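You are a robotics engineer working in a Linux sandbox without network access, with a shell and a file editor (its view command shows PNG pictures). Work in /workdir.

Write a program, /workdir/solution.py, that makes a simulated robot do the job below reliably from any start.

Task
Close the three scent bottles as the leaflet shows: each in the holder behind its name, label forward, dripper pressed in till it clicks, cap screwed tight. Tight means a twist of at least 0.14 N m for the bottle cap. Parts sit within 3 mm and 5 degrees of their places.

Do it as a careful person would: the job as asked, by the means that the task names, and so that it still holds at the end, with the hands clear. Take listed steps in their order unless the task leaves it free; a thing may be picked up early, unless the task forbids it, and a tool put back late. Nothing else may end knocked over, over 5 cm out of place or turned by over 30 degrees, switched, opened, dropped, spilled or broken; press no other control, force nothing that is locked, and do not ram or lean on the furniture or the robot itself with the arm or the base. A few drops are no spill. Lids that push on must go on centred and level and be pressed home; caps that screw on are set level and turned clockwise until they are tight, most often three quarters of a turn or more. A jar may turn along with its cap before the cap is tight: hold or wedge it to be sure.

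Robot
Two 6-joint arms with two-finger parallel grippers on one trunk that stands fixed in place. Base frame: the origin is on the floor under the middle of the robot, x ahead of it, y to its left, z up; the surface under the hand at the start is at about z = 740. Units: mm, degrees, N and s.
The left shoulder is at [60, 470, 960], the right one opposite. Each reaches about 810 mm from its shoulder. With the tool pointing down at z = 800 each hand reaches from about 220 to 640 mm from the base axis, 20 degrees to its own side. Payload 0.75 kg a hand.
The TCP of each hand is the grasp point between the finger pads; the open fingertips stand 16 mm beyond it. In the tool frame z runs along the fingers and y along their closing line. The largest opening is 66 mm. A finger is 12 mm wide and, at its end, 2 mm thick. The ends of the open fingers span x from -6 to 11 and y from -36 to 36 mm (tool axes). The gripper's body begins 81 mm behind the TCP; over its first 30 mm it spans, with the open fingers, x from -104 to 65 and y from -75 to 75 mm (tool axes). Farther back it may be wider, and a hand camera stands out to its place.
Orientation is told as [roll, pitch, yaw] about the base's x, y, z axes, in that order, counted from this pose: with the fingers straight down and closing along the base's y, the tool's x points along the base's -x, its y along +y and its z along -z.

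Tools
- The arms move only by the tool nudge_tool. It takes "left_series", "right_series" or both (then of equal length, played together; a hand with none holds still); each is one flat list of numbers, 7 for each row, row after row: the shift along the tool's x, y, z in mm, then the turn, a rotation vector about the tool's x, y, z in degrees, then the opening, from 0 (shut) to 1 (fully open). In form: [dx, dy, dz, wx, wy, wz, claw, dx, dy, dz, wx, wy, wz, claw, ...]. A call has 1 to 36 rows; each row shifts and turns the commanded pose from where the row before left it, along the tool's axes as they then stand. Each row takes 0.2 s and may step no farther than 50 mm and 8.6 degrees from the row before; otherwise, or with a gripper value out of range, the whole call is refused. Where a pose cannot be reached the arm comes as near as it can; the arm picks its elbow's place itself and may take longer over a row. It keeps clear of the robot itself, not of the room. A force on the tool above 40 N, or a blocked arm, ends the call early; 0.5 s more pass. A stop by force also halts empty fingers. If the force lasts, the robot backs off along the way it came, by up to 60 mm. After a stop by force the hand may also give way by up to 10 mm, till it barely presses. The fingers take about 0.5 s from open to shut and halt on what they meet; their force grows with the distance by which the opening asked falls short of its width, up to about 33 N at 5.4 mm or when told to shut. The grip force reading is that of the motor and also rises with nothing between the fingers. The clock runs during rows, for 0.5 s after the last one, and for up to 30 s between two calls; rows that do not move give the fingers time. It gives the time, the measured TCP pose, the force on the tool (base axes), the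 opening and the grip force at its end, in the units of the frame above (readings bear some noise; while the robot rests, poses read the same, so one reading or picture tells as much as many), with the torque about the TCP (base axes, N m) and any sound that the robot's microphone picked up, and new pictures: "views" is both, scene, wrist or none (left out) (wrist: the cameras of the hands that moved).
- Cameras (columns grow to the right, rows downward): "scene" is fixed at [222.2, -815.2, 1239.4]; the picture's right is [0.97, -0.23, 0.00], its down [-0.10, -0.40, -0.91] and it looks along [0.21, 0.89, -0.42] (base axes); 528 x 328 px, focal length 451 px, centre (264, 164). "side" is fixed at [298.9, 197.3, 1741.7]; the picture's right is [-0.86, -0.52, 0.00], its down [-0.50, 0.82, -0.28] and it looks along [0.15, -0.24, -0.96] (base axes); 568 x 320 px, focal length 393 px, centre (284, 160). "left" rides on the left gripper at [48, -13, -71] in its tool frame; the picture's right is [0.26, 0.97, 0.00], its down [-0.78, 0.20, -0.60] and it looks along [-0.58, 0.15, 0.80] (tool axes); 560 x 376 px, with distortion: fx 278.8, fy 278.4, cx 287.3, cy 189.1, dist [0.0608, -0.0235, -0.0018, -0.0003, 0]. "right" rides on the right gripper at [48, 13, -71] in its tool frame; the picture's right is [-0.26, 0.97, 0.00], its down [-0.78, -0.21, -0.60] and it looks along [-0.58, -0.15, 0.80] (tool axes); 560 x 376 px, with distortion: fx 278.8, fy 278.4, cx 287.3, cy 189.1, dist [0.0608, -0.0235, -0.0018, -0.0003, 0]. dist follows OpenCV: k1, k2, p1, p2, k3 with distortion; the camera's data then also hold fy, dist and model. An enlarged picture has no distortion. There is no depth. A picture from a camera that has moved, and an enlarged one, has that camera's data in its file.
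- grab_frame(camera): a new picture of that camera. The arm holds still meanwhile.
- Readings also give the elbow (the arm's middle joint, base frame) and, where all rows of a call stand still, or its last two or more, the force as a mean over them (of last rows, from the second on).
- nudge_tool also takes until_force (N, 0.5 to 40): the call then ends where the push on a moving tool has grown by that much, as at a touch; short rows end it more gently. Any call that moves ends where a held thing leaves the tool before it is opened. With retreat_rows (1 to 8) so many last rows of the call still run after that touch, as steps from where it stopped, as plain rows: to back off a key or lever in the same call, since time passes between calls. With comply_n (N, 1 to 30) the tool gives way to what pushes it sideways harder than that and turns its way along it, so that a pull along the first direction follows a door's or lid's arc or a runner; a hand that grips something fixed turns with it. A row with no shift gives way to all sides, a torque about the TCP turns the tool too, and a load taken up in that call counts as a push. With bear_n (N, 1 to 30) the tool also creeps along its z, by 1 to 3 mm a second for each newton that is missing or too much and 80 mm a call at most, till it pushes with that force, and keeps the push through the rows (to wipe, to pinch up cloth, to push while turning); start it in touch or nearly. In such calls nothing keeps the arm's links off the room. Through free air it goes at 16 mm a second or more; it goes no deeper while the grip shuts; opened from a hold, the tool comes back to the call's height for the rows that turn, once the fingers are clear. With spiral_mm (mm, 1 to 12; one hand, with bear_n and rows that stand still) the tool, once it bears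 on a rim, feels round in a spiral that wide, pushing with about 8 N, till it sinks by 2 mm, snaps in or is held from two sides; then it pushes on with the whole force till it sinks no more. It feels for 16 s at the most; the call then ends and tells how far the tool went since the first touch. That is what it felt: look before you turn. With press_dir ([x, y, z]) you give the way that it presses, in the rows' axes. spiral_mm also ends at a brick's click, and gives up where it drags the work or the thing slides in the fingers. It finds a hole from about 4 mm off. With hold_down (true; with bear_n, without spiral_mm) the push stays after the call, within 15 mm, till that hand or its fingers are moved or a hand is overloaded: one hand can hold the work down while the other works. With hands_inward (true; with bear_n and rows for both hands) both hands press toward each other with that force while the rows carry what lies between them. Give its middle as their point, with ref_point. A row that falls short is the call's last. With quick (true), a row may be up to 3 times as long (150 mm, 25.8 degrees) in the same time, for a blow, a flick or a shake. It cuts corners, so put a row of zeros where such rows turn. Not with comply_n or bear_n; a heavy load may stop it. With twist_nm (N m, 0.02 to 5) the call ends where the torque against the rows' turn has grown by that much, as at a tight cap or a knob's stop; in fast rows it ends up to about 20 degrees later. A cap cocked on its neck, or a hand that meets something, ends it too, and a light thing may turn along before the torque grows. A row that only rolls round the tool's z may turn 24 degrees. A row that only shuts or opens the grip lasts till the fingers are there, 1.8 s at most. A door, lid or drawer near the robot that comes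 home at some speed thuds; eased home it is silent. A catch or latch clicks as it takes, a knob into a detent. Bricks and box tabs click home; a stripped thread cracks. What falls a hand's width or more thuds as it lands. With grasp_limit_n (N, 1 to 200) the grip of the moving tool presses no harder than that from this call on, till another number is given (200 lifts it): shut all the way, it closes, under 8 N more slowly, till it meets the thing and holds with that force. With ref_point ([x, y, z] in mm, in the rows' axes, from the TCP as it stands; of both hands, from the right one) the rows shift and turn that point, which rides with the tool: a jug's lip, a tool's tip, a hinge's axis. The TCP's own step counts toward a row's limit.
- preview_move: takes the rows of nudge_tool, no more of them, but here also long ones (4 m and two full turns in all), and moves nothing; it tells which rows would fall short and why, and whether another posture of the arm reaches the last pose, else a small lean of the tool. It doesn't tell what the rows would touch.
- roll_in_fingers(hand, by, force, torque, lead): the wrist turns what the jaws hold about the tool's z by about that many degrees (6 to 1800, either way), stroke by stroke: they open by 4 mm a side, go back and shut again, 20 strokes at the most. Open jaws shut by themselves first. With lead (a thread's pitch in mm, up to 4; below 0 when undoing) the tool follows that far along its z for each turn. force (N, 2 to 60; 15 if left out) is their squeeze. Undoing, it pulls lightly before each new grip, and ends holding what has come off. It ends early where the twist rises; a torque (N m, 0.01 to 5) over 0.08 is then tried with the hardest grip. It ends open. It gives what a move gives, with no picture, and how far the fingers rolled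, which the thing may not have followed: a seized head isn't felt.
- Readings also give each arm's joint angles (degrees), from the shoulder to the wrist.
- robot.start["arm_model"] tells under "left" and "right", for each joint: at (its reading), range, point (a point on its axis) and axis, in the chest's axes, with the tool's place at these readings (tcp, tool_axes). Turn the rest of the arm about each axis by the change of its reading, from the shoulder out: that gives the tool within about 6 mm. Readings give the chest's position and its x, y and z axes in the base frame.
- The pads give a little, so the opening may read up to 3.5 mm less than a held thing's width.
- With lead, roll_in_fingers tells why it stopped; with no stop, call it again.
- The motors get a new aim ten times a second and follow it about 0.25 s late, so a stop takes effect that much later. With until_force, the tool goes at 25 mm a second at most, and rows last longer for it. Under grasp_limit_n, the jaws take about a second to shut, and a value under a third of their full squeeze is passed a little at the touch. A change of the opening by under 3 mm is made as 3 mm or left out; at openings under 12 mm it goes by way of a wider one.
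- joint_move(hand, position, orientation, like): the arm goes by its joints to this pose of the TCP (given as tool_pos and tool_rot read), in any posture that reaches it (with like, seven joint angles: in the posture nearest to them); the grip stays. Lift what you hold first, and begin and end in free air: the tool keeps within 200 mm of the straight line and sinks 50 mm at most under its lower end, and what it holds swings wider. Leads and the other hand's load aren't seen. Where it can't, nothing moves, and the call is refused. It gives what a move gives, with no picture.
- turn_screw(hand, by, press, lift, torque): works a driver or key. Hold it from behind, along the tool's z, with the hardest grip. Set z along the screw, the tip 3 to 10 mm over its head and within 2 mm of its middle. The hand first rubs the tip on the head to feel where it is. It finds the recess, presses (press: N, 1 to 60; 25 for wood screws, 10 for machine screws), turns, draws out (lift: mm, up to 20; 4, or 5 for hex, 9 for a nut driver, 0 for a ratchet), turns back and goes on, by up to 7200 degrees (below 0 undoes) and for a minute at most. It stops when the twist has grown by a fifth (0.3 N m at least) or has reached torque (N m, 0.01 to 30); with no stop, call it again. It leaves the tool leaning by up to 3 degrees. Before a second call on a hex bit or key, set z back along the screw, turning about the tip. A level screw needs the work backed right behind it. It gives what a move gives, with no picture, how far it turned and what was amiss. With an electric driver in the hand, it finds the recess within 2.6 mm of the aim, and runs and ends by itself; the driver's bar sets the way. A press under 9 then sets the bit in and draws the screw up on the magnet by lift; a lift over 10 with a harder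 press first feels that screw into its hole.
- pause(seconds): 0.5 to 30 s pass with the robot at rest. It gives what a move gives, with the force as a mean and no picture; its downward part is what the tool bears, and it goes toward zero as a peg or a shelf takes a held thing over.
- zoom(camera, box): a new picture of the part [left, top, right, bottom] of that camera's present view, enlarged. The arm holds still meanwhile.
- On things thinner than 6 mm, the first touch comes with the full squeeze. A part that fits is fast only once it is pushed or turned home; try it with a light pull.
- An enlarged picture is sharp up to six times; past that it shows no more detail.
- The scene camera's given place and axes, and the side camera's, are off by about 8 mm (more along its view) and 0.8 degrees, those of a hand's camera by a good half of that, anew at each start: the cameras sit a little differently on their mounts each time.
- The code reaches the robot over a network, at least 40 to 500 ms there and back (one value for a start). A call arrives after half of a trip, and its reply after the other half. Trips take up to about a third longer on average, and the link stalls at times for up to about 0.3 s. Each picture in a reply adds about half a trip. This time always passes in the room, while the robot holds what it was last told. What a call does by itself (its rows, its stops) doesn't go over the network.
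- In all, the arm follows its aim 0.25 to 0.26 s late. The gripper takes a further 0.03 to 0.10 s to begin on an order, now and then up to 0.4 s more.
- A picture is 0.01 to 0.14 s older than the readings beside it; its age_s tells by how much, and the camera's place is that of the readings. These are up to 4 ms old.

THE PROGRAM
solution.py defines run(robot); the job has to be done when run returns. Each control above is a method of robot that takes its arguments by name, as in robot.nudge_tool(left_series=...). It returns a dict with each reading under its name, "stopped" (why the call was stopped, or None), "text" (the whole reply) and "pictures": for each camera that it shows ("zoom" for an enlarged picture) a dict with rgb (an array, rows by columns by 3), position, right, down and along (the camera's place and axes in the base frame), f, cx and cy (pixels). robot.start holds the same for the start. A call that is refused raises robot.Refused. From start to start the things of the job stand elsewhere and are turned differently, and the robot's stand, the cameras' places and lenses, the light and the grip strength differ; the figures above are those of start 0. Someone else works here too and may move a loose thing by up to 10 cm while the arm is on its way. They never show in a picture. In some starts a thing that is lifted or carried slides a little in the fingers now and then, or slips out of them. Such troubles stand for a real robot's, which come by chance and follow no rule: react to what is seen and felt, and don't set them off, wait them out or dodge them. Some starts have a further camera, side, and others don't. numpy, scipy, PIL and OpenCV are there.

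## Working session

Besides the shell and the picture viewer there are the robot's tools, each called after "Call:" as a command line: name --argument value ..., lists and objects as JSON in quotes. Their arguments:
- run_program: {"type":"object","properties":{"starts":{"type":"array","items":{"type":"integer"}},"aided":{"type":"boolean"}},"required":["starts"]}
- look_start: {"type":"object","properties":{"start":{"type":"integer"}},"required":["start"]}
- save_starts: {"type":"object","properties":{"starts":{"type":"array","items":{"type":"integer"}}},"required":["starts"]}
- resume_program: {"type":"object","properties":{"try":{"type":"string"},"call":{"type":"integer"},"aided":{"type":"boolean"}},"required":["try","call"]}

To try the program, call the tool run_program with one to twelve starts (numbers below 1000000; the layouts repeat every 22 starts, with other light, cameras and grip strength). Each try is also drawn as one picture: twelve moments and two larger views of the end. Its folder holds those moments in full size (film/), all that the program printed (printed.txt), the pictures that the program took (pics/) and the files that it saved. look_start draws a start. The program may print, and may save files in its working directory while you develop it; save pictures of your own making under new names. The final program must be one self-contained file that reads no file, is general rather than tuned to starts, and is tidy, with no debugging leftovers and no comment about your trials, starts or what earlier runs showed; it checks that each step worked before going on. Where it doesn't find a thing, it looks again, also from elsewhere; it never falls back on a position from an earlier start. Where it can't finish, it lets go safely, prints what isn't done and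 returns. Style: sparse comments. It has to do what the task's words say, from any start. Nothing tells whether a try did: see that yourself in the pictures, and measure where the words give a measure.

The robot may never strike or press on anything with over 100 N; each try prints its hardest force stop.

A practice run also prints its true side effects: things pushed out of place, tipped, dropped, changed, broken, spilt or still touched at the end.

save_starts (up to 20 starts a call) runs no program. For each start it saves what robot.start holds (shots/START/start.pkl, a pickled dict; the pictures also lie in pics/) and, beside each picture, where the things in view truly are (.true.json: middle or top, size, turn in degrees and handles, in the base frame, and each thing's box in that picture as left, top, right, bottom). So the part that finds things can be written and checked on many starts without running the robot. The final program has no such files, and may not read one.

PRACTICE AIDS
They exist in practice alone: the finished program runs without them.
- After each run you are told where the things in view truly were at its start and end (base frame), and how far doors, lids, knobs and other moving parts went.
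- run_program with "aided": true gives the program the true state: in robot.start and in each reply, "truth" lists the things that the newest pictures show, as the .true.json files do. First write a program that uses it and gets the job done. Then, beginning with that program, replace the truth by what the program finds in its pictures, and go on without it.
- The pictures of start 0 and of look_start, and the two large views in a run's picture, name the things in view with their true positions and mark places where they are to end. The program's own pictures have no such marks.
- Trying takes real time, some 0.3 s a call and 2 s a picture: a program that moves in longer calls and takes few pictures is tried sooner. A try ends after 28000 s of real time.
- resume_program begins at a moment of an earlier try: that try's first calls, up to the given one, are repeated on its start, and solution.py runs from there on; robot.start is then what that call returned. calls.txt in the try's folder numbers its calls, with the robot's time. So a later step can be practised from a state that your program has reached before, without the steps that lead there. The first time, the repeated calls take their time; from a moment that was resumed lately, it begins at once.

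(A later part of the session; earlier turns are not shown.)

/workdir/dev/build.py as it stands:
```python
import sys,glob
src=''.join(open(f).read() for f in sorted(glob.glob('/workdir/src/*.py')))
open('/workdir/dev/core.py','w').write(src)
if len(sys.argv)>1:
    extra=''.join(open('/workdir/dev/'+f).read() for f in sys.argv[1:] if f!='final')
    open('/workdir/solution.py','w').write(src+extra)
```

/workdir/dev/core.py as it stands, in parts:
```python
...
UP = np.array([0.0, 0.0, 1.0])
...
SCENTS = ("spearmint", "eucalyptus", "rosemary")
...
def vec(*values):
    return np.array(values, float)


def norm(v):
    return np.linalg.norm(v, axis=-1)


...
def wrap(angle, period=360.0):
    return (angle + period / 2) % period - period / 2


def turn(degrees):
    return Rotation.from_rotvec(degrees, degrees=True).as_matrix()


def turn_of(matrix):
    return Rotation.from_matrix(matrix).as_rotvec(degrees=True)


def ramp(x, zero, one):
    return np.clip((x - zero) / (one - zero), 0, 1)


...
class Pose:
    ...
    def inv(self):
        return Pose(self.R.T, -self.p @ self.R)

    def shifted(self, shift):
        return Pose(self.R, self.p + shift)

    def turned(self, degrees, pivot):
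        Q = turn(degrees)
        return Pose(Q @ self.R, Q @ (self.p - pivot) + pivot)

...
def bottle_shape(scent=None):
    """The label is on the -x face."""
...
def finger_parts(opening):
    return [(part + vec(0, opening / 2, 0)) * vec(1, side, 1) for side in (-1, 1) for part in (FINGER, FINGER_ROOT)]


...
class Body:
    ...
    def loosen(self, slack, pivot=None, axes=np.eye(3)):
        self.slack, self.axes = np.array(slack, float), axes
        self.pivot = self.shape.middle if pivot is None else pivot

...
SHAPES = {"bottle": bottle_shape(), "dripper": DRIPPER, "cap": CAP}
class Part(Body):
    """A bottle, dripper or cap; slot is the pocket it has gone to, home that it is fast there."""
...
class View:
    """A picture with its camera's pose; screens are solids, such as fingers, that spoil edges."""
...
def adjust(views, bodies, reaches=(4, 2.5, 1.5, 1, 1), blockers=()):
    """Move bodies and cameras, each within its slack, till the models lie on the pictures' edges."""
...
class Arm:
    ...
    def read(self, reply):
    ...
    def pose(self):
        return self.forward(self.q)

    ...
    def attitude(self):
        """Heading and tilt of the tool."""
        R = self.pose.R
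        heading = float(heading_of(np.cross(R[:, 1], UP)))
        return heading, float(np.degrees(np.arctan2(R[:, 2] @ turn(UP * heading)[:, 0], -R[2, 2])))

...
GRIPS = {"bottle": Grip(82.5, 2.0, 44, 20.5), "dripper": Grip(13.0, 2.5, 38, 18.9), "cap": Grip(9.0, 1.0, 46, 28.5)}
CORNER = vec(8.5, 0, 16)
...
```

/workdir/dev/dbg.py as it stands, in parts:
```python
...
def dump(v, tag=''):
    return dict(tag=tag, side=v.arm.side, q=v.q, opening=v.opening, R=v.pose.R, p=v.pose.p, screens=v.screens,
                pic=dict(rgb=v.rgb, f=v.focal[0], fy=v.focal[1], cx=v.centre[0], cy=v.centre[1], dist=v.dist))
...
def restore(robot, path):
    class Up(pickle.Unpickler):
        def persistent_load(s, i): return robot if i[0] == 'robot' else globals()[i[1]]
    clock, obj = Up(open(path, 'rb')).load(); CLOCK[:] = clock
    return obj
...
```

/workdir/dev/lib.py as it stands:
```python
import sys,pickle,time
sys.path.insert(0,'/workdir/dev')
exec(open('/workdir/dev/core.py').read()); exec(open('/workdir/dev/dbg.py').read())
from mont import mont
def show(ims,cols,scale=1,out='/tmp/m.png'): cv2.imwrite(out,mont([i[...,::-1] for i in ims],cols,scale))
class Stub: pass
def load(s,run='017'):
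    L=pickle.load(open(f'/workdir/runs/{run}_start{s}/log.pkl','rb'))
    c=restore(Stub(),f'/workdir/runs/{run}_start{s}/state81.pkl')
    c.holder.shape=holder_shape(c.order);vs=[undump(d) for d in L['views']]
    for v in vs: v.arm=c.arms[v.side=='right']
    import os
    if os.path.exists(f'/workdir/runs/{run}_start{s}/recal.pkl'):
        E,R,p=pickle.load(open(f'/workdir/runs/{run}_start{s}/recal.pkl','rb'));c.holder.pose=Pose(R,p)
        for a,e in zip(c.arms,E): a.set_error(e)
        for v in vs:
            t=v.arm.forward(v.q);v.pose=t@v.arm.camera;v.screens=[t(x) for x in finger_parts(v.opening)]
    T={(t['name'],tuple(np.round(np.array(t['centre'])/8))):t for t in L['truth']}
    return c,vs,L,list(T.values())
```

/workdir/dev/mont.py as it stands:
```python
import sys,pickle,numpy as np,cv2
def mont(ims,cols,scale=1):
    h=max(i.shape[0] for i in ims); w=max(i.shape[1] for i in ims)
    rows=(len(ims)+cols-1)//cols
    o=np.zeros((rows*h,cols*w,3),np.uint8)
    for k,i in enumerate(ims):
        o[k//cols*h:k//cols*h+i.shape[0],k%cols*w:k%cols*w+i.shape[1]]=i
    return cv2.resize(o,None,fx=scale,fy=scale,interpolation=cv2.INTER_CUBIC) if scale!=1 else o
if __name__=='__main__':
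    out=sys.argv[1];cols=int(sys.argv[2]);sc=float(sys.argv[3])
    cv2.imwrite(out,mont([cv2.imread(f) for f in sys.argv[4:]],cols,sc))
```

View /tmp/a.png

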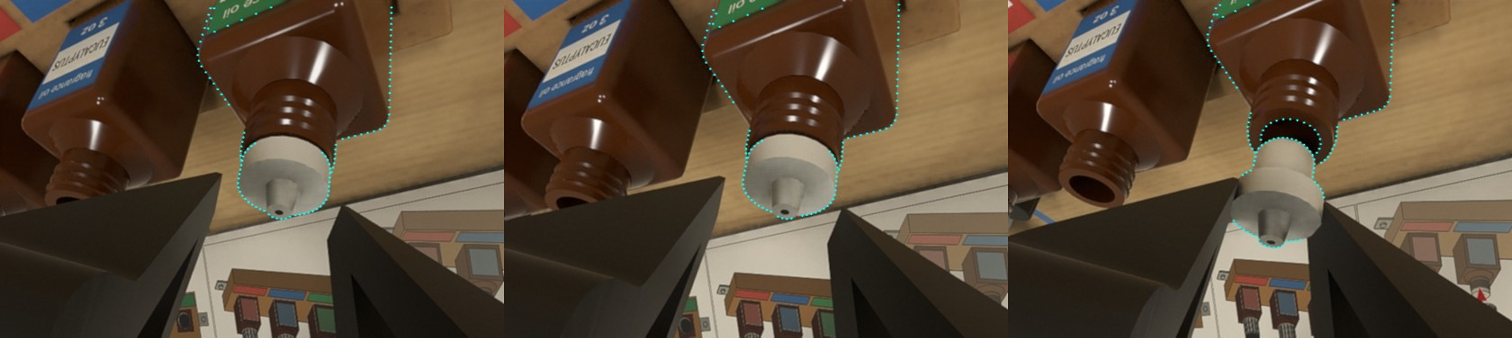

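```bash
cd /workdir && ls runs/020_start51/pics | sed -n '1,3p;100,106p'; cat > /tmp/q.py <<'E'
import pickle
L=pickle.load(open('/workdir/runs/020_start51/log.pkl','rb'))
n,kw,r,p=L['rec'][131];print(n,kw,p,[t for t in r['truth'] if 'spear' in t['name']])
E
python3 /tmp/q.py; du -sh runs; df -h /workdir | tail -1
```

```text
000_left.json
000_left.png
000_right.json
151_zoom.png
154_zoom.json
154_zoom.png
158_zoom.json
158_zoom.png
165_zoom.json
165_zoom.png
zoom {'camera': 'left', 'box': [152, 0, 417, 247]} {'zoom': {'position': array([485.1, 100. , 921.9]), 'right': array([ 0.661 ,  0.7372, -0.1401]), 'down': array([ 0.4185, -0.2071,  0.8843]), 'along': array([ 0.6229, -0.643 , -0.4454]), 'f': 431.6, 'cx': 284.0, 'cy': 285.7, 'age_s': 0.016}} [{'name': 'spearmint scent bottle', 'centre': [537.0, 41.0, 825.0], 'size': [40.0, 40.0, 96.0], 'yaw': -91.0, 'tilt': 1, 'foot_top_z': [777.0, 874.0]}]
2.0G	runs
/dev/vda        252G  3.4G   78G   5% /
```

```bash
cd /workdir && ls runs/020_start51/pics | grep zoom.png | tr '\n' ' '; ls runs/020_start46/pics | grep -c png; ls runs/020_start46/v*.jpg | wc -l;  ls runs/020_start46/pics | tail -2; ls runs/020_start51/v*.jpg | tr '\n' ' '; grep -n zoom runs/020_start51/calls.txt | tail -3; cat runs/020_start51/pics/165_zoom.json
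```

```text
007_zoom.png 013_zoom.png 019_zoom.png 025_zoom.png 031_zoom.png 037_zoom.png 043_zoom.png 049_zoom.png 057_zoom.png 063_zoom.png 069_zoom.png 075_zoom.png 081_zoom.png 087_zoom.png 093_zoom.png 099_zoom.png 133_zoom.png 140_zoom.png 144_zoom.png 147_zoom.png 151_zoom.png 154_zoom.png 158_zoom.png 165_zoom.png 182_zoom.png 191_zoom.png 196_zoom.png 169
122
988_zoom.json
988_zoom.png
runs/020_start51/v0110.jpg runs/020_start51/v0116.jpg runs/020_start51/v0120.jpg runs/020_start51/v0123.jpg runs/020_start51/v0126.jpg runs/020_start51/v0129.jpg runs/020_start51/v0132.jpg runs/020_start51/v0139.jpg runs/020_start51/v0154.jpg runs/020_start51/v0163.jpg runs/020_start51/v0167.jpg 154:154 193.3 s zoom
163:163 200.7 s zoom
167:167 209.4 s zoom
{"position": [486.9, 102.3, 910.6], "right": [0.6752, 0.7246, -0.1377], "down": [0.4055, -0.2087, 0.89], "along": [0.6161, -0.6568, -0.4347], "f": 422.9, "cx": 283.9, "cy": 280.0, "age_s": 0.018}
```

```bash
cd /workdir && cat > dev/gripset.py <<'E'
exec(open('/workdir/dev/lib.py').read())
import glob,re,json,os
from PIL import Image
def parse(l):
    m=re.search(r'\[([^\[\]]*)\] yaw (\S+) lean \[(.*?)\]',l);p=vec(*m[1].split());a=vec(*m[3].split())/57.3
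    z=np.r_[a,np.sqrt(1-a@a)];return Pose(turn(np.degrees(np.cross(UP,z)))@turn(UP*float(m[2])),p)
out=[]
for run in sorted(glob.glob('/workdir/runs/020_start*')+glob.glob('/workdir/runs/018_start*')):
    rec=pickle.load(open(run+'/log.pkl','rb'))['rec']
    zs=sorted(glob.glob(run+'/pics/*_zoom.png'),key=lambda f:int(os.path.basename(f).split('_')[0]))
    zi={i+1:f for i,f in zip([i for i,r in enumerate(rec) if r[0]=='zoom'],zs)}
    for l in open(run+'/notes.txt'):
        n=int(re.search(r'#(\d+)',l)[1])
        if 'CHECKPOINT' in l: w=restore(Stub(),f'{run}/state{n}.pkl');seq=None
        if '] look' in l: last=parse(l);seq=None
        if '] grip' in l and n in zi:
            kind=l.split()[3];side=rec[n-1][1]['camera'];arm=w.cell.arms[side=='right'];arm.read(rec[n-2][2])
            T=[t for t in rec[n-1][2].get('truth',[]) if {'bottle':'scent'}.get(kind,kind) in t['name']]
            fit=parse(l);T=min(T,key=lambda t:norm(t['centre']-fit(SHAPES[kind].middle)),default=None)
            if seq is None:
                seq=dict(run=run[-11:],kind=kind,first=last,scent=[k for k in range(3) if T and SCENTS[k] in T['name']],items=[]);out.append(seq)
            b=re.findall(r'\[([^\[\]]*)\] [\d.]+$',l.strip())
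            seq['items'].append(dict(n=n,file=zi[n],pic=rec[n-1][3]['zoom'],tool=arm.pose,camera=arm.camera,opening=arm.opening,heading=arm.attitude[0],fit=fit,
              match=float(re.search(r'slid \[.*?\] (\S+)',l)[1]),truth=T,holder=w.cell.holder.pose))
pickle.dump([{**s,'first':(s['first'].R,s['first'].p),'items':[{k:(v.R,v.p) if isinstance(v,Pose) else v for k,v in it.items()} for it in s['items']]} for s in out],open('/workdir/dev/gripset.pkl','wb'))
print(len(out),sum(len(s['items']) for s in out))
E
python3 dev/gripset.py; cat > /tmp/q.py <<'E'
exec(open('/workdir/dev/lib.py').read())
G=pickle.load(open('/workdir/dev/gripset.pkl','rb'))
# true slides: truth centre in tool frame between successive checks
for s in G:
    prev=None
    for it in s['items']:
        T=it['truth']
        if not T: continue
        tool,H=Pose(*it['tool']),Pose(*it['holder'])
        c=H(vec(*T['centre'])-vec(538.4,round((H.p[1]+30)/50)*50-30,740));fit=Pose(*it['fit'])
        d=fit(SHAPES[s['kind']].middle)-c
        if (prev is not None and abs(d[2]-prev[2])>2.5) or T['tilt']>3: print(s['run'],it['n'],s['kind'],'fit-truth',d.round(1),'tilt',T['tilt'],'fitlean',round(fit.lean,1),it['match'])
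        prev=d
E
python3 /tmp/q.py
```

```text
112 547
018_start44 189 bottle fit-truth [-0.4 -1.1  0.9] tilt 1 fitlean 1.2 0.94
018_start44 251 bottle fit-truth [ 0.7 -0.2 -1.7] tilt 1 fitlean 0.1 0.97
018_start44 333 dripper fit-truth [-0.6  0.6  0.3] tilt 1 fitlean 0.2 0.94
018_start44 600 dripper fit-truth [1.6 0.  0.4] tilt 19 fitlean 6.5 0.75
018_start44 606 dripper fit-truth [ 1.1  0.8 -0.5] tilt 12 fitlean 0.6 0.81
018_start44 618 dripper fit-truth [ 1.8 -0.1 -0.3] tilt 12 fitlean 0.4 0.8
018_start45 244 bottle fit-truth [ 1.2 -0.  -1.5] tilt 0 fitlean 0.6 0.86
018_start45 486 cap fit-truth [-0.3 -0.6 -0.1] tilt 5 fitlean 3.2 0.97
020_start46 135 bottle fit-truth [0.1 0.5 0.1] tilt 0 fitlean 0.2 0.83
020_start46 1040 cap fit-truth [-0.7 -0.2 -0.1] tilt 4 fitlean 3.2 0.97
020_start47 132 bottle fit-truth [-1.1  0.8  1.1] tilt 1 fitlean 0.7 0.95
020_start47 388 dripper fit-truth [-1.2  0.3  1.5] tilt 1 fitlean 0.2 0.96
020_start48 165 bottle fit-truth [ 0.6 -0.2  0.2] tilt 1 fitlean 0.4 0.86
020_start48 1040 cap fit-truth [-0.7  0.3  0.2] tilt 5 fitlean 5.6 0.93
020_start48 1056 cap fit-truth [-1.  -2.8  1.9] tilt 6 fitlean 5.6 0.51
020_start48 1116 cap fit-truth [-0.7 -0.2  0.5] tilt 4 fitlean 4.8 0.92
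020_start48 1133 cap fit-truth [  0.2   1.4 -16.7] tilt 10 fitlean 2.7 0.49
020_start49 201 bottle fit-truth [-1.5 -1.3  0.2] tilt 1 fitlean 0.4 0.88
020_start49 319 bottle fit-truth [-1.4 -0.1  0.4] tilt 1 fitlean 0.2 0.94
020_start49 594 dripper fit-truth [-1.5 -1.1  0.9] tilt 1 fitlean 0.8 0.78
020_start50 530 dripper fit-truth [-1.4 -0.3  0.7] tilt 2 fitlean 0.5 0.86
020_start50 581 dripper fit-truth [-0.8 -0.3  1.3] tilt 1 fitlean 0.2 0.69
020_start51 132 bottle fit-truth [ 0.3 -0.   8.6] tilt 1 fitlean 0.5 0.41
020_start51 139 bottle fit-truth [-0.1  0.2 11.1] tilt 1 fitlean 0.8 0.49
020_start51 167 bottle fit-truth [-0.4  2.5 10. ] tilt 8 fitlean 2.9 0.46
020_start52 263 bottle fit-truth [-0.4 -0.2 -1.2] tilt 1 fitlean 0.6 0.95
020_start52 743 cap fit-truth [-0.5  0.3  0.6] tilt 5 fitlean 5.6 0.91
020_start53 313 bottle fit-truth [-0.1  0.2 -2.5] tilt 1 fitlean 0.6 1.0
020_start53 349 bottle fit-truth [-0.2 -0.7  0.2] tilt 1 fitlean 0.6 0.95
020_start53 483 dripper fit-truth [-0.6  0.4  1. ] tilt 1 fitlean 1.3 0.91
020_start54 129 bottle fit-truth [-0.2 -0.3  0.5] tilt 0 fitlean 0.4 0.88
020_start54 181 bottle fit-truth [ 2.1 -1.6 -0.1] tilt 7 fitlean 0.8 0.62
020_start54 186 bottle fit-truth [ 2.8 -1.9 -0.1] tilt 7 fitlean 0.3 0.59
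020_start55 348 dripper fit-truth [-1.1  0.5  0.8] tilt 2 fitlean 0.5 0.9
```

```bash
cd /workdir && cat > dev/grip1.py <<'E'
exec(open('/workdir/dev/lib.py').read())
from PIL import Image
G=pickle.load(open('/workdir/dev/gripset.pkl','rb'))
def mkview(it):
    tool=Pose(*it['tool'])
    return View(dict(it['pic'],rgb=np.array(Image.open(it['file']).convert('RGB'))),tool@Pose(*it['camera']),screens=[tool(p) for p in finger_parts(it['opening'])])
def mkpart(s,pose):
    p=Part(s['kind'],pose)
    if s['kind']=='bottle' and s['scent']: p.shape=bottle_shape(s['scent'][0])
    return p
def errs(s,it,pose):
    T=it['truth'];H=Pose(*it['holder'])
    c=H(vec(*T['centre'])-vec(538.4,round((H.p[1]+30)/50)*50-30,740));d=pose(SHAPES[s['kind']].middle)-c
    return np.r_[d,pose.lean-T['tilt'],wrap(pose.yaw-H.yaw-T['yaw']-90) if s['kind']=='bottle' else 0]
E
cat > /tmp/q.py <<'E'
exec(open('/workdir/dev/grip1.py').read())
import collections
R=collections.defaultdict(list)
for s in G:
    for it in s['items']:
        if it['truth']: R[s['kind']].append(np.r_[errs(s,it,Pose(*it['fit'])),it['match']])
for k,v in R.items():
    v=np.array(v);print(k,len(v),'med',np.median(v,0),'p5',np.percentile(v,5,0),'p95',np.percentile(v,95,0))
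s=G[0];it=s['items'][0];v=mkview(it);p=mkpart(s,Pose(*it['fit']));p.loosen((0.6,5,3,2,.4,2))
t=time.time();adjust([v],[p],(5,3,2,1.5,1,.7));print(time.time()-t)
import cProfile;cProfile.run('for _ in range(10):adjust([v],[p],(5,3,2,1.5,1,.7))',sort='cumtime')
E
python3 /tmp/q.py | head -28 | cut -c1-170
```

```text
bottle 185 med [ 0.14  0.14  0.03 -0.27 -0.18  0.92] p5 [-0.82 -0.95 -2.48 -1.35 -9.09  0.64] p95 [1.87 1.24 2.2  0.72 0.6  0.99]
dripper 198 med [-0.43  0.03  0.24 -0.52  0.    0.91] p5 [-1.31 -0.83 -1.9  -1.46  0.    0.75] p95 [1.08 0.87 1.05 1.28 0.   0.98]
cap 164 med [-0.28 -0.5   0.52  0.2   0.    0.99] p5 [-1.14 -1.72 -0.4  -1.09  0.    0.76] p95 [0.86 0.44 1.92 2.08 0.   1.  ]
0.021314620971679688
         147223 function calls (146623 primitive calls) in 0.253 seconds

   Ordered by: cumulative time

   ncalls  tottime  percall  cumtime  percall filename:lineno(function)
        1    0.000    0.000    0.253    0.253 {built-in method builtins.exec}
        1    0.000    0.000    0.253    0.253 <string>:1(<module>)
       10    0.012    0.001    0.253    0.025 <string>:398(adjust)
       60    0.013    0.000    0.091    0.002 <string>:336(outline_samples)
       60    0.027    0.000    0.089    0.001 <string>:373(find_edges)
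     4980    0.045    0.000    0.045    0.000 {method 'reduce' of 'numpy.ufunc' objects}
      600    0.006    0.000    0.032    0.000 <string>:262(depth_inside)
      600    0.009    0.000    0.032    0.000 <string>:306(hull)
       60    0.003    0.000    0.031    0.001 <string>:316(covers)
      360    0.002    0.000    0.028    0.000 _methods.py:117(_mean)
      300    0.000    0.000    0.027    0.000 {method 'mean' of 'numpy.ndarray' objects}
2160/1560    0.012    0.000    0.018    0.000 numeric.py:1219(roll)
     2040    0.002    0.000    0.018    0.000 <string>:29(norm)
       60    0.001    0.000    0.017    0.000 <string>:254(sample)
     2040    0.006    0.000    0.016    0.000 _linalg.py:2623(norm)
     1080    0.010    0.000    0.014    0.000 _index_tricks_impl.py:344(__getitem__)
     1260    0.001    0.000    0.012    0.000 fromnumeric.py:51(_wrapfunc)
      840    0.001    0.000    0.011    0.000 fromnumeric.py:2241(clip)
     1680    0.011    0.000    0.011    0.000 <string>:283(flat)
```

```bash
cd /workdir && python3 - <<'E'
p='src/c_view.py';s=open(p).read()
s+='''

def best_fit(views, body, starts, reaches, blockers=(), enough=0.88):
    """Fit a body from where it is thought to be and, unless that matches well, from other starting poses too."""
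    expected, fits = body.pose, []
    for k, start in enumerate([expected, *starts]):
        body.pose = start
        adjust(views, [body], reaches[2:] if k == 0 else reaches, blockers)
        change = norm(body.pose(body.pivot) - expected(body.pivot)) + norm(turn_of(body.pose.R @ expected.R.T))
        fits.append((body.match - 0.08 * ramp(change, 1, 8), body.pose, body.match, body.seen))
        if k == 0 and body.match > enough:
            break
    _, body.pose, body.match, body.seen = max(fits, key=lambda fit: fit[0])

'''
open(p,'w').write(s)
E
python3 dev/build.py; cat > dev/grip2.py <<'E'
exec(open('/workdir/dev/grip1.py').read())
import collections
def fit(s,it,grasp,v):
    tool=Pose(*it['tool']);p=mkpart(s,tool@grasp);axes=turn(UP*it['heading'])
    p.loosen((0.5,3,1.5*(s['kind']=='bottle'),2,0.4,2),grasp.inv()(CORNER),axes)
    starts=[p.pose.turned(axes[:,1]*a,tool(CORNER)).shifted(axes@vec(x,0,z)) for a in (0,-6,6,-14,14) for x in (0,-4,4) for z in (0,-4,4,-8,-12)]
    best_fit([v],p,starts,(3,2,1.5,1,0.7))
    return p
mode=sys.argv[1];R=collections.defaultdict(list);rng=np.random.default_rng(0);t0=time.time()
for s in G[int(sys.argv[2])::2]:
    grasp=None
    for k,it in enumerate(s['items'][:6]):
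        tool=Pose(*it['tool']);v=mkview(it)
        if grasp is None:
            g=tool.inv()@Pose(*s['first']);grasp=g.shifted(vec(0,-g(UP*GRIPS[s['kind']].height)[1],0))
        p=fit(s,it,grasp,v);new=tool.inv()@p.pose
        ch=(norm(new(grasp.inv()(CORNER))-CORNER),norm(turn_of(new.R@grasp.R.T)))
        e=errs(s,it,p.pose) if it['truth'] else np.zeros(5)
        R[s['kind']].append(np.r_[e,p.match,ch if k else (0,0)])
        if mode=='seq' and (p.match<0.7 or abs(e[3])>2.6 or abs(e[4])>2.5 or k and(ch[0]>1.2 or ch[1]>2.5)): print(s['run'],it['n'],s['kind'],k,'err',e.round(1),round(p.match,2),'change',np.round(ch,1))
        grasp=new
        if mode=='syn' and k==2:
            axes=turn(UP*it['heading']);a,x,z=rng.normal(0,5),rng.normal(0,2.5),rng.uniform(-2,10)
            q=fit(s,it,tool.inv()@p.pose.turned(axes[:,1]*a,tool(CORNER)).shifted(axes@vec(x,0,z)),v)
            d=norm(q.pose.p-p.pose.p),norm(turn_of(q.pose.R@p.pose.R.T))
            R['syn'+s['kind']].append(d)
            if d[0]>1.2: print(s['run'],it['n'],s['kind'],np.round([a,x,z],1),np.round(d,1),round(p.match,2),round(q.match,2))
            break
for k,v in R.items():
    v=np.array(v);print(k,len(v),'med',np.median(v,0),'p5',np.percentile(v,5,0),'p95',np.percentile(v,95,0))
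print(time.time()-t0)
E
(OMP_NUM_THREADS=1 python3 dev/grip2.py seq 0 > /tmp/o0 & OMP_NUM_THREADS=1 python3 dev/grip2.py seq 1 > /tmp/o1; wait); cat /tmp/o0 /tmp/o1
```

```text
020_start47 338 dripper 3 err [-0.6 -0.6  0.7 -0.8  0. ] 0.95 change [1.2 0.4]
020_start51 132 bottle 2 err [-0.2  0.4  0.4 -0.4  0.3] 0.93 change [5.9 0.8]
020_start53 483 dripper 2 err [-0.6  0.4  1.   0.1  0. ] 0.92 change [2.8 1.6]
bottle 83 med [ 0.14  0.17  0.03 -0.29 -0.13  0.93  0.08  0.13] p5 [-0.75 -0.57 -1.91 -0.96 -0.95  0.85  0.    0.  ] p95 [1.03 0.84 1.29 0.77 0.58 1.   0.56 0.76]
dripper 93 med [-0.21 -0.16 -0.08 -0.09  0.    0.92  0.2   0.19] p5 [-1.28 -0.9  -2.12 -0.97  0.    0.82  0.    0.  ] p95 [1.02 0.6  1.03 1.17 0.   0.99 0.94 1.34]
cap 57 med [-0.24 -0.48  0.54  0.12  0.    1.    0.04  0.17] p5 [-1.02 -1.35 -1.37 -0.79  0.    0.92  0.    0.  ] p95 [0.84 0.43 1.95 1.08 0.   1.   0.23 0.88]
48.989012002944946
018_start44 561 dripper 2 err [-0.4 -0.1  0.1 -0.1  0. ] 0.82 change [1.7 1.3]
018_start44 578 dripper 3 err [-1.3  0.1  1.1 -0.4  0. ] 0.89 change [1.3 0.4]
018_start44 600 dripper 5 err [-0.4 -0.6  0.9 -1.5  0. ] 0.84 change [ 1.5 17.9]
018_start44 1537 cap 2 err [0.1 0.1 0.4 0.2 0. ] 1.0 change [3.3 1.8]
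018_start45 486 cap 5 err [-0.3 -0.6 -0.2 -2.1  0. ] 0.98 change [0.2 2.8]
020_start46 1040 cap 4 err [-0.7 -0.2 -0.1 -0.9  0. ] 0.97 change [0.1 3. ]
020_start53 212 bottle 2 err [ 0.3 -0.1  0.3 -0.6 -0.3] 0.89 change [0.4 2.9]
020_start53 646 dripper 1 err [ 0.4  0.7 -1.3 -0.9  0. ] 0.69 change [0.2 0.4]
020_start53 1625 cap 1 err [ 0.5  0.4 -1.4 -0.7  0. ] 1.0 change [1.2 1.8]
020_start55 134 bottle 2 err [-0.7 -0.4  0.4 -0.8 -1.3] 0.93 change [0.2 4.7]
020_start55 250 bottle 2 err [-0.5  0.7  1.4 -0.3  0. ] 0.89 change [0.4 3.6]
bottle 92 med [ 0.04  0.1   0.15 -0.11 -0.08  0.93  0.06  0.16] p5 [-0.67 -0.76 -2.56 -0.79 -0.99  0.88  0.    0.  ] p95 [0.87 0.79 1.82 0.62 0.54 1.   0.54 1.33]
dripper 65 med [-0.43 -0.05  0.22 -0.1   0.    0.9   0.22  0.3 ] p5 [-1.19 -0.76 -2.09 -1.37  0.    0.75  0.    0.  ] p95 [0.99 0.75 1.1  1.19 0.   0.99 1.04 1.54]
cap 89 med [-0.16 -0.54  0.52  0.16  0.    0.98  0.08  0.26] p5 [-1.09 -1.39 -0.21 -1.11  0.    0.89  0.    0.  ] p95 [0.9  0.36 1.7  1.25 0.   1.   0.63 1.76]
53.323235750198364
```

```bash
cd /workdir && (OMP_NUM_THREADS=1 python3 dev/grip2.py syn 0 > /tmp/o0 & OMP_NUM_THREADS=1 python3 dev/grip2.py syn 1 > /tmp/o1; wait); cat /tmp/o0 /tmp/o1 | grep -vE "^(bottle|dripper|cap) "
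```

```text
synbottle 21 med [0.13 0.14] p5 [0.04 0.04] p95 [0.82 0.55]
syndripper 21 med [0.23 0.6 ] p5 [0.06 0.15] p95 [0.54 1.35]
syncap 13 med [0.63 1.71] p5 [0.02 0.06] p95 [0.89 2.78]
78.77982068061829
synbottle 22 med [0.17 0.17] p5 [0.03 0.06] p95 [0.57 0.63]
syndripper 15 med [0.37 0.67] p5 [0.13 0.12] p95 [0.94 2.04]
syncap 19 med [0.43 1.32] p5 [0.13 0.26] p95 [0.95 2.2 ]
76.05088806152344
```

```bash
cd /workdir && python3 - <<'E'
import re,glob,numpy as np,collections
np.set_printoptions(precision=2,suppress=True,linewidth=200)
D=collections.defaultdict(list)
for f in sorted(glob.glob('/workdir/runs/020_start*/notes.txt')):
    for l in open(f):
        m=re.search(r'#(\d+)\] look (\w+).*moved \[(.*?)\] (\S+) (\d+)',l)
        if m:
            d=np.linalg.norm([float(x) for x in m[3].split()]);D['look'+m[2]].append((float(m[4]),int(m[5]),d))
            if float(m[4])<0.72 or d>3: print(f[-17:-10],l[:150].strip())
        m=re.search(r'#(\d+)\] gauge (\w+) (\S+) .* \[(.*?)\] (\S+) (\d+) (\S+)$',l)
        if m:
            d=np.linalg.norm([float(x) for x in m[4].split()]);D['gauge'+m[2]].append((float(m[5]),int(m[6]),d,float(m[7])))
            if float(m[5])<0.6 or d>3.5: print(f[-17:-10],l[:150].strip())
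        m=re.search(r'#(\d+)\] grip (\w+) .*\d \[.*?\] (\S+)$',l)
        if m and '48' not in f: D['gb'+m[2]].append((float(m[3]),))
        m=re.search(r'seated \[(.*?)\] yaw (\S+)',l)
        if m: D['seated'].append([abs(float(x)) for x in m[1].split()+[m[2]]])
for k,v in D.items(): print(k,len(v),*np.percentile(v,[0,2,50,98,100],0).T)
E
```

```text
start47 [141s #110] look bottle [435.61  79.32 736.99] yaw 28.33 lean [0. 0.] moved [ 2.77  0.59 -2.9 ] 0.87 191
start47 [255s #219] look bottle [542.19 -28.93 749.04] yaw -1.45 lean [0. 0.] moved [-0.28  0.58 -0.  ] 0.69 158
start48 [195s #141] look bottle [344.48 -46.17 736.99] yaw 107.28 lean [0. 0.] moved [-0.14  1.62 -0.06] 0.71 146
start48 [305s #226] look bottle [534.49 110.48 740.56] yaw -105.76 lean [0. 0.] moved [-0.65 -0.65 -0.13] 0.71 187
start48 [316s #235] look bottle [534.38 110.17 740.08] yaw -105.26 lean [0. 0.] moved [ 0.3   0.9  -0.12] 0.59 123
start48 [320s #239] look bottle [534.31 110.16 740.43] yaw -105.28 lean [0. 0.] moved [-0.07 -0.02  0.35] 0.62 126
start48 [372s #286] look bottle [547.35  -6.66 748.28] yaw -0.20 lean [0. 0.] moved [ 0.79  0.54 -0.78] 0.7 124
start48 [1528s #1151] look cap [ 617.06 -209.35  745.51] yaw 0.00 lean [0. 0.] moved [-5.78 -4.07  1.38] 0.3 119
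start49 [1131s #822] gauge cap 89.16 [539.83 -94.72 837.07] yaw -30.00 lean [-1.17  1.1 ] [0.56 5.82 0.86] 0.83 109 0.75
start49 [1207s #864] gauge cap 89.33 [ 539.18 -101.13  836.55] yaw -30.00 lean [-0.62  0.19] [-0.36 -6.56 -0.69] 0.8 132 1.0
start49 [1925s #1281] gauge cap 89.28 [544.53  41.79 838.23] yaw -30.00 lean [ 0.56 -0.91] [ 5.82 -1.39  0.72] 0.89 137 0.86
start49 [2007s #1324] gauge cap 88.76 [538.27  42.43 836.95] yaw -30.00 lean [-0.    0.08] [-6.27  0.6  -0.75] 0.94 125 0.97
start50 [226s #156] look bottle [439.77  52.18 737.78] yaw -16.92 lean [0. 0.] moved [ 1.81  1.17 -2.18] 0.83 182
start50 [465s #375] look bottle [437.53  49.94 738.74] yaw -10.00 lean [0. 0.] moved [-2.64 -3.12  0.49] 0.8 135
start50 [873s #666] gauge dripper 84.79 [538.09  44.96 834.09] yaw 45.00 lean [-0.06  0.05] [-0.22 -0.38  0.02] 0.49 37 0.8
start52 [322s #244] look bottle [640.2   21.8  741.98] yaw 99.74 lean [0. 0.] moved [0.14 0.13 0.02] 0.7 113
start52 [332s #254] look bottle [640.45  21.68 741.81] yaw 99.60 lean [0. 0.] moved [ 0.25 -0.12 -0.17] 0.7 108
start52 [950s #696] look cap [ 562.58 -340.67  741.37] yaw 0.00 lean [0. 0.] moved [ 3.32 -9.21  0.58] 0.07 123
start53 [774s #598] look dripper [400.8  -76.73 738.71] yaw 0.00 lean [0. 0.] moved [-0.33  1.77 -3.12] 0.89 70
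start53 [983s #762] look dripper [401.34 -74.97 738.68] yaw 0.00 lean [0. 0.] moved [-0.45  1.86 -4.03] 0.92 71
start53 [1324s #1020] gauge dripper 83.99 [545.43  45.49 832.21] yaw -0.00 lean [-0.24  0.  ] [-0.07  0.87 -0.24] 0.54 36 0.83
start54 [195s #163] look bottle [425.04  73.74 736.91] yaw 5.42 lean [0. 0.] moved [ 2.72  0.09 -2.64] 0.77 199
start54 [258s #224] look bottle [532.7  156.71 740.33] yaw 100.17 lean [0. 0.] moved [ 0.02 -0.42  0.4 ] 0.68 155
start55 [405s #274] look bottle [538.37 -35.09 748.9 ] yaw 0.19 lean [0. 0.] moved [-0.65  0.45 -0.31] 0.71 153
lookbottle 150 [0.59 0.69 0.84 0.99 1.  ] [101.   108.   151.   194.02 199.  ] [0.07 0.17 0.84 3.08 4.12]
seated 27 [0.06 0.07 0.53 1.05 1.12] [0.01 0.03 0.44 1.02 1.31] [0.02 0.04 0.22 0.72 0.91] [0.01 0.02 0.44 2.24 3.12]
lookdripper 73 [0.76 0.85 0.93 1.   1.  ] [69.   69.44 80.   89.56 93.  ] [0.11 0.11 0.44 2.71 4.46]
gbdripper 86 [0.75 0.77 0.97 1.   1.  ]
gaugedripper 61 [0.49 0.58 0.95 1.   1.  ] [31.  36.  44.  57.8 58. ] [0.07 0.2  0.63 1.13 1.29] [0.62 0.7  0.88 0.98 0.99]
lookcap 73 [0.07 0.52 0.93 1.   1.  ] [ 79.    91.48 120.   140.   140.  ] [0.06 0.09 0.62 4.73 9.81]
gbcap 66 [0.69 0.7  0.86 1.   1.  ]
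gaugecap 484 [0.63 0.7  0.88 0.97 0.98] [ 87.    96.   111.   137.68 140.  ] [0.04 0.1  0.42 1.81 6.61] [0.36 0.72 0.89 1.   1.  ]
```

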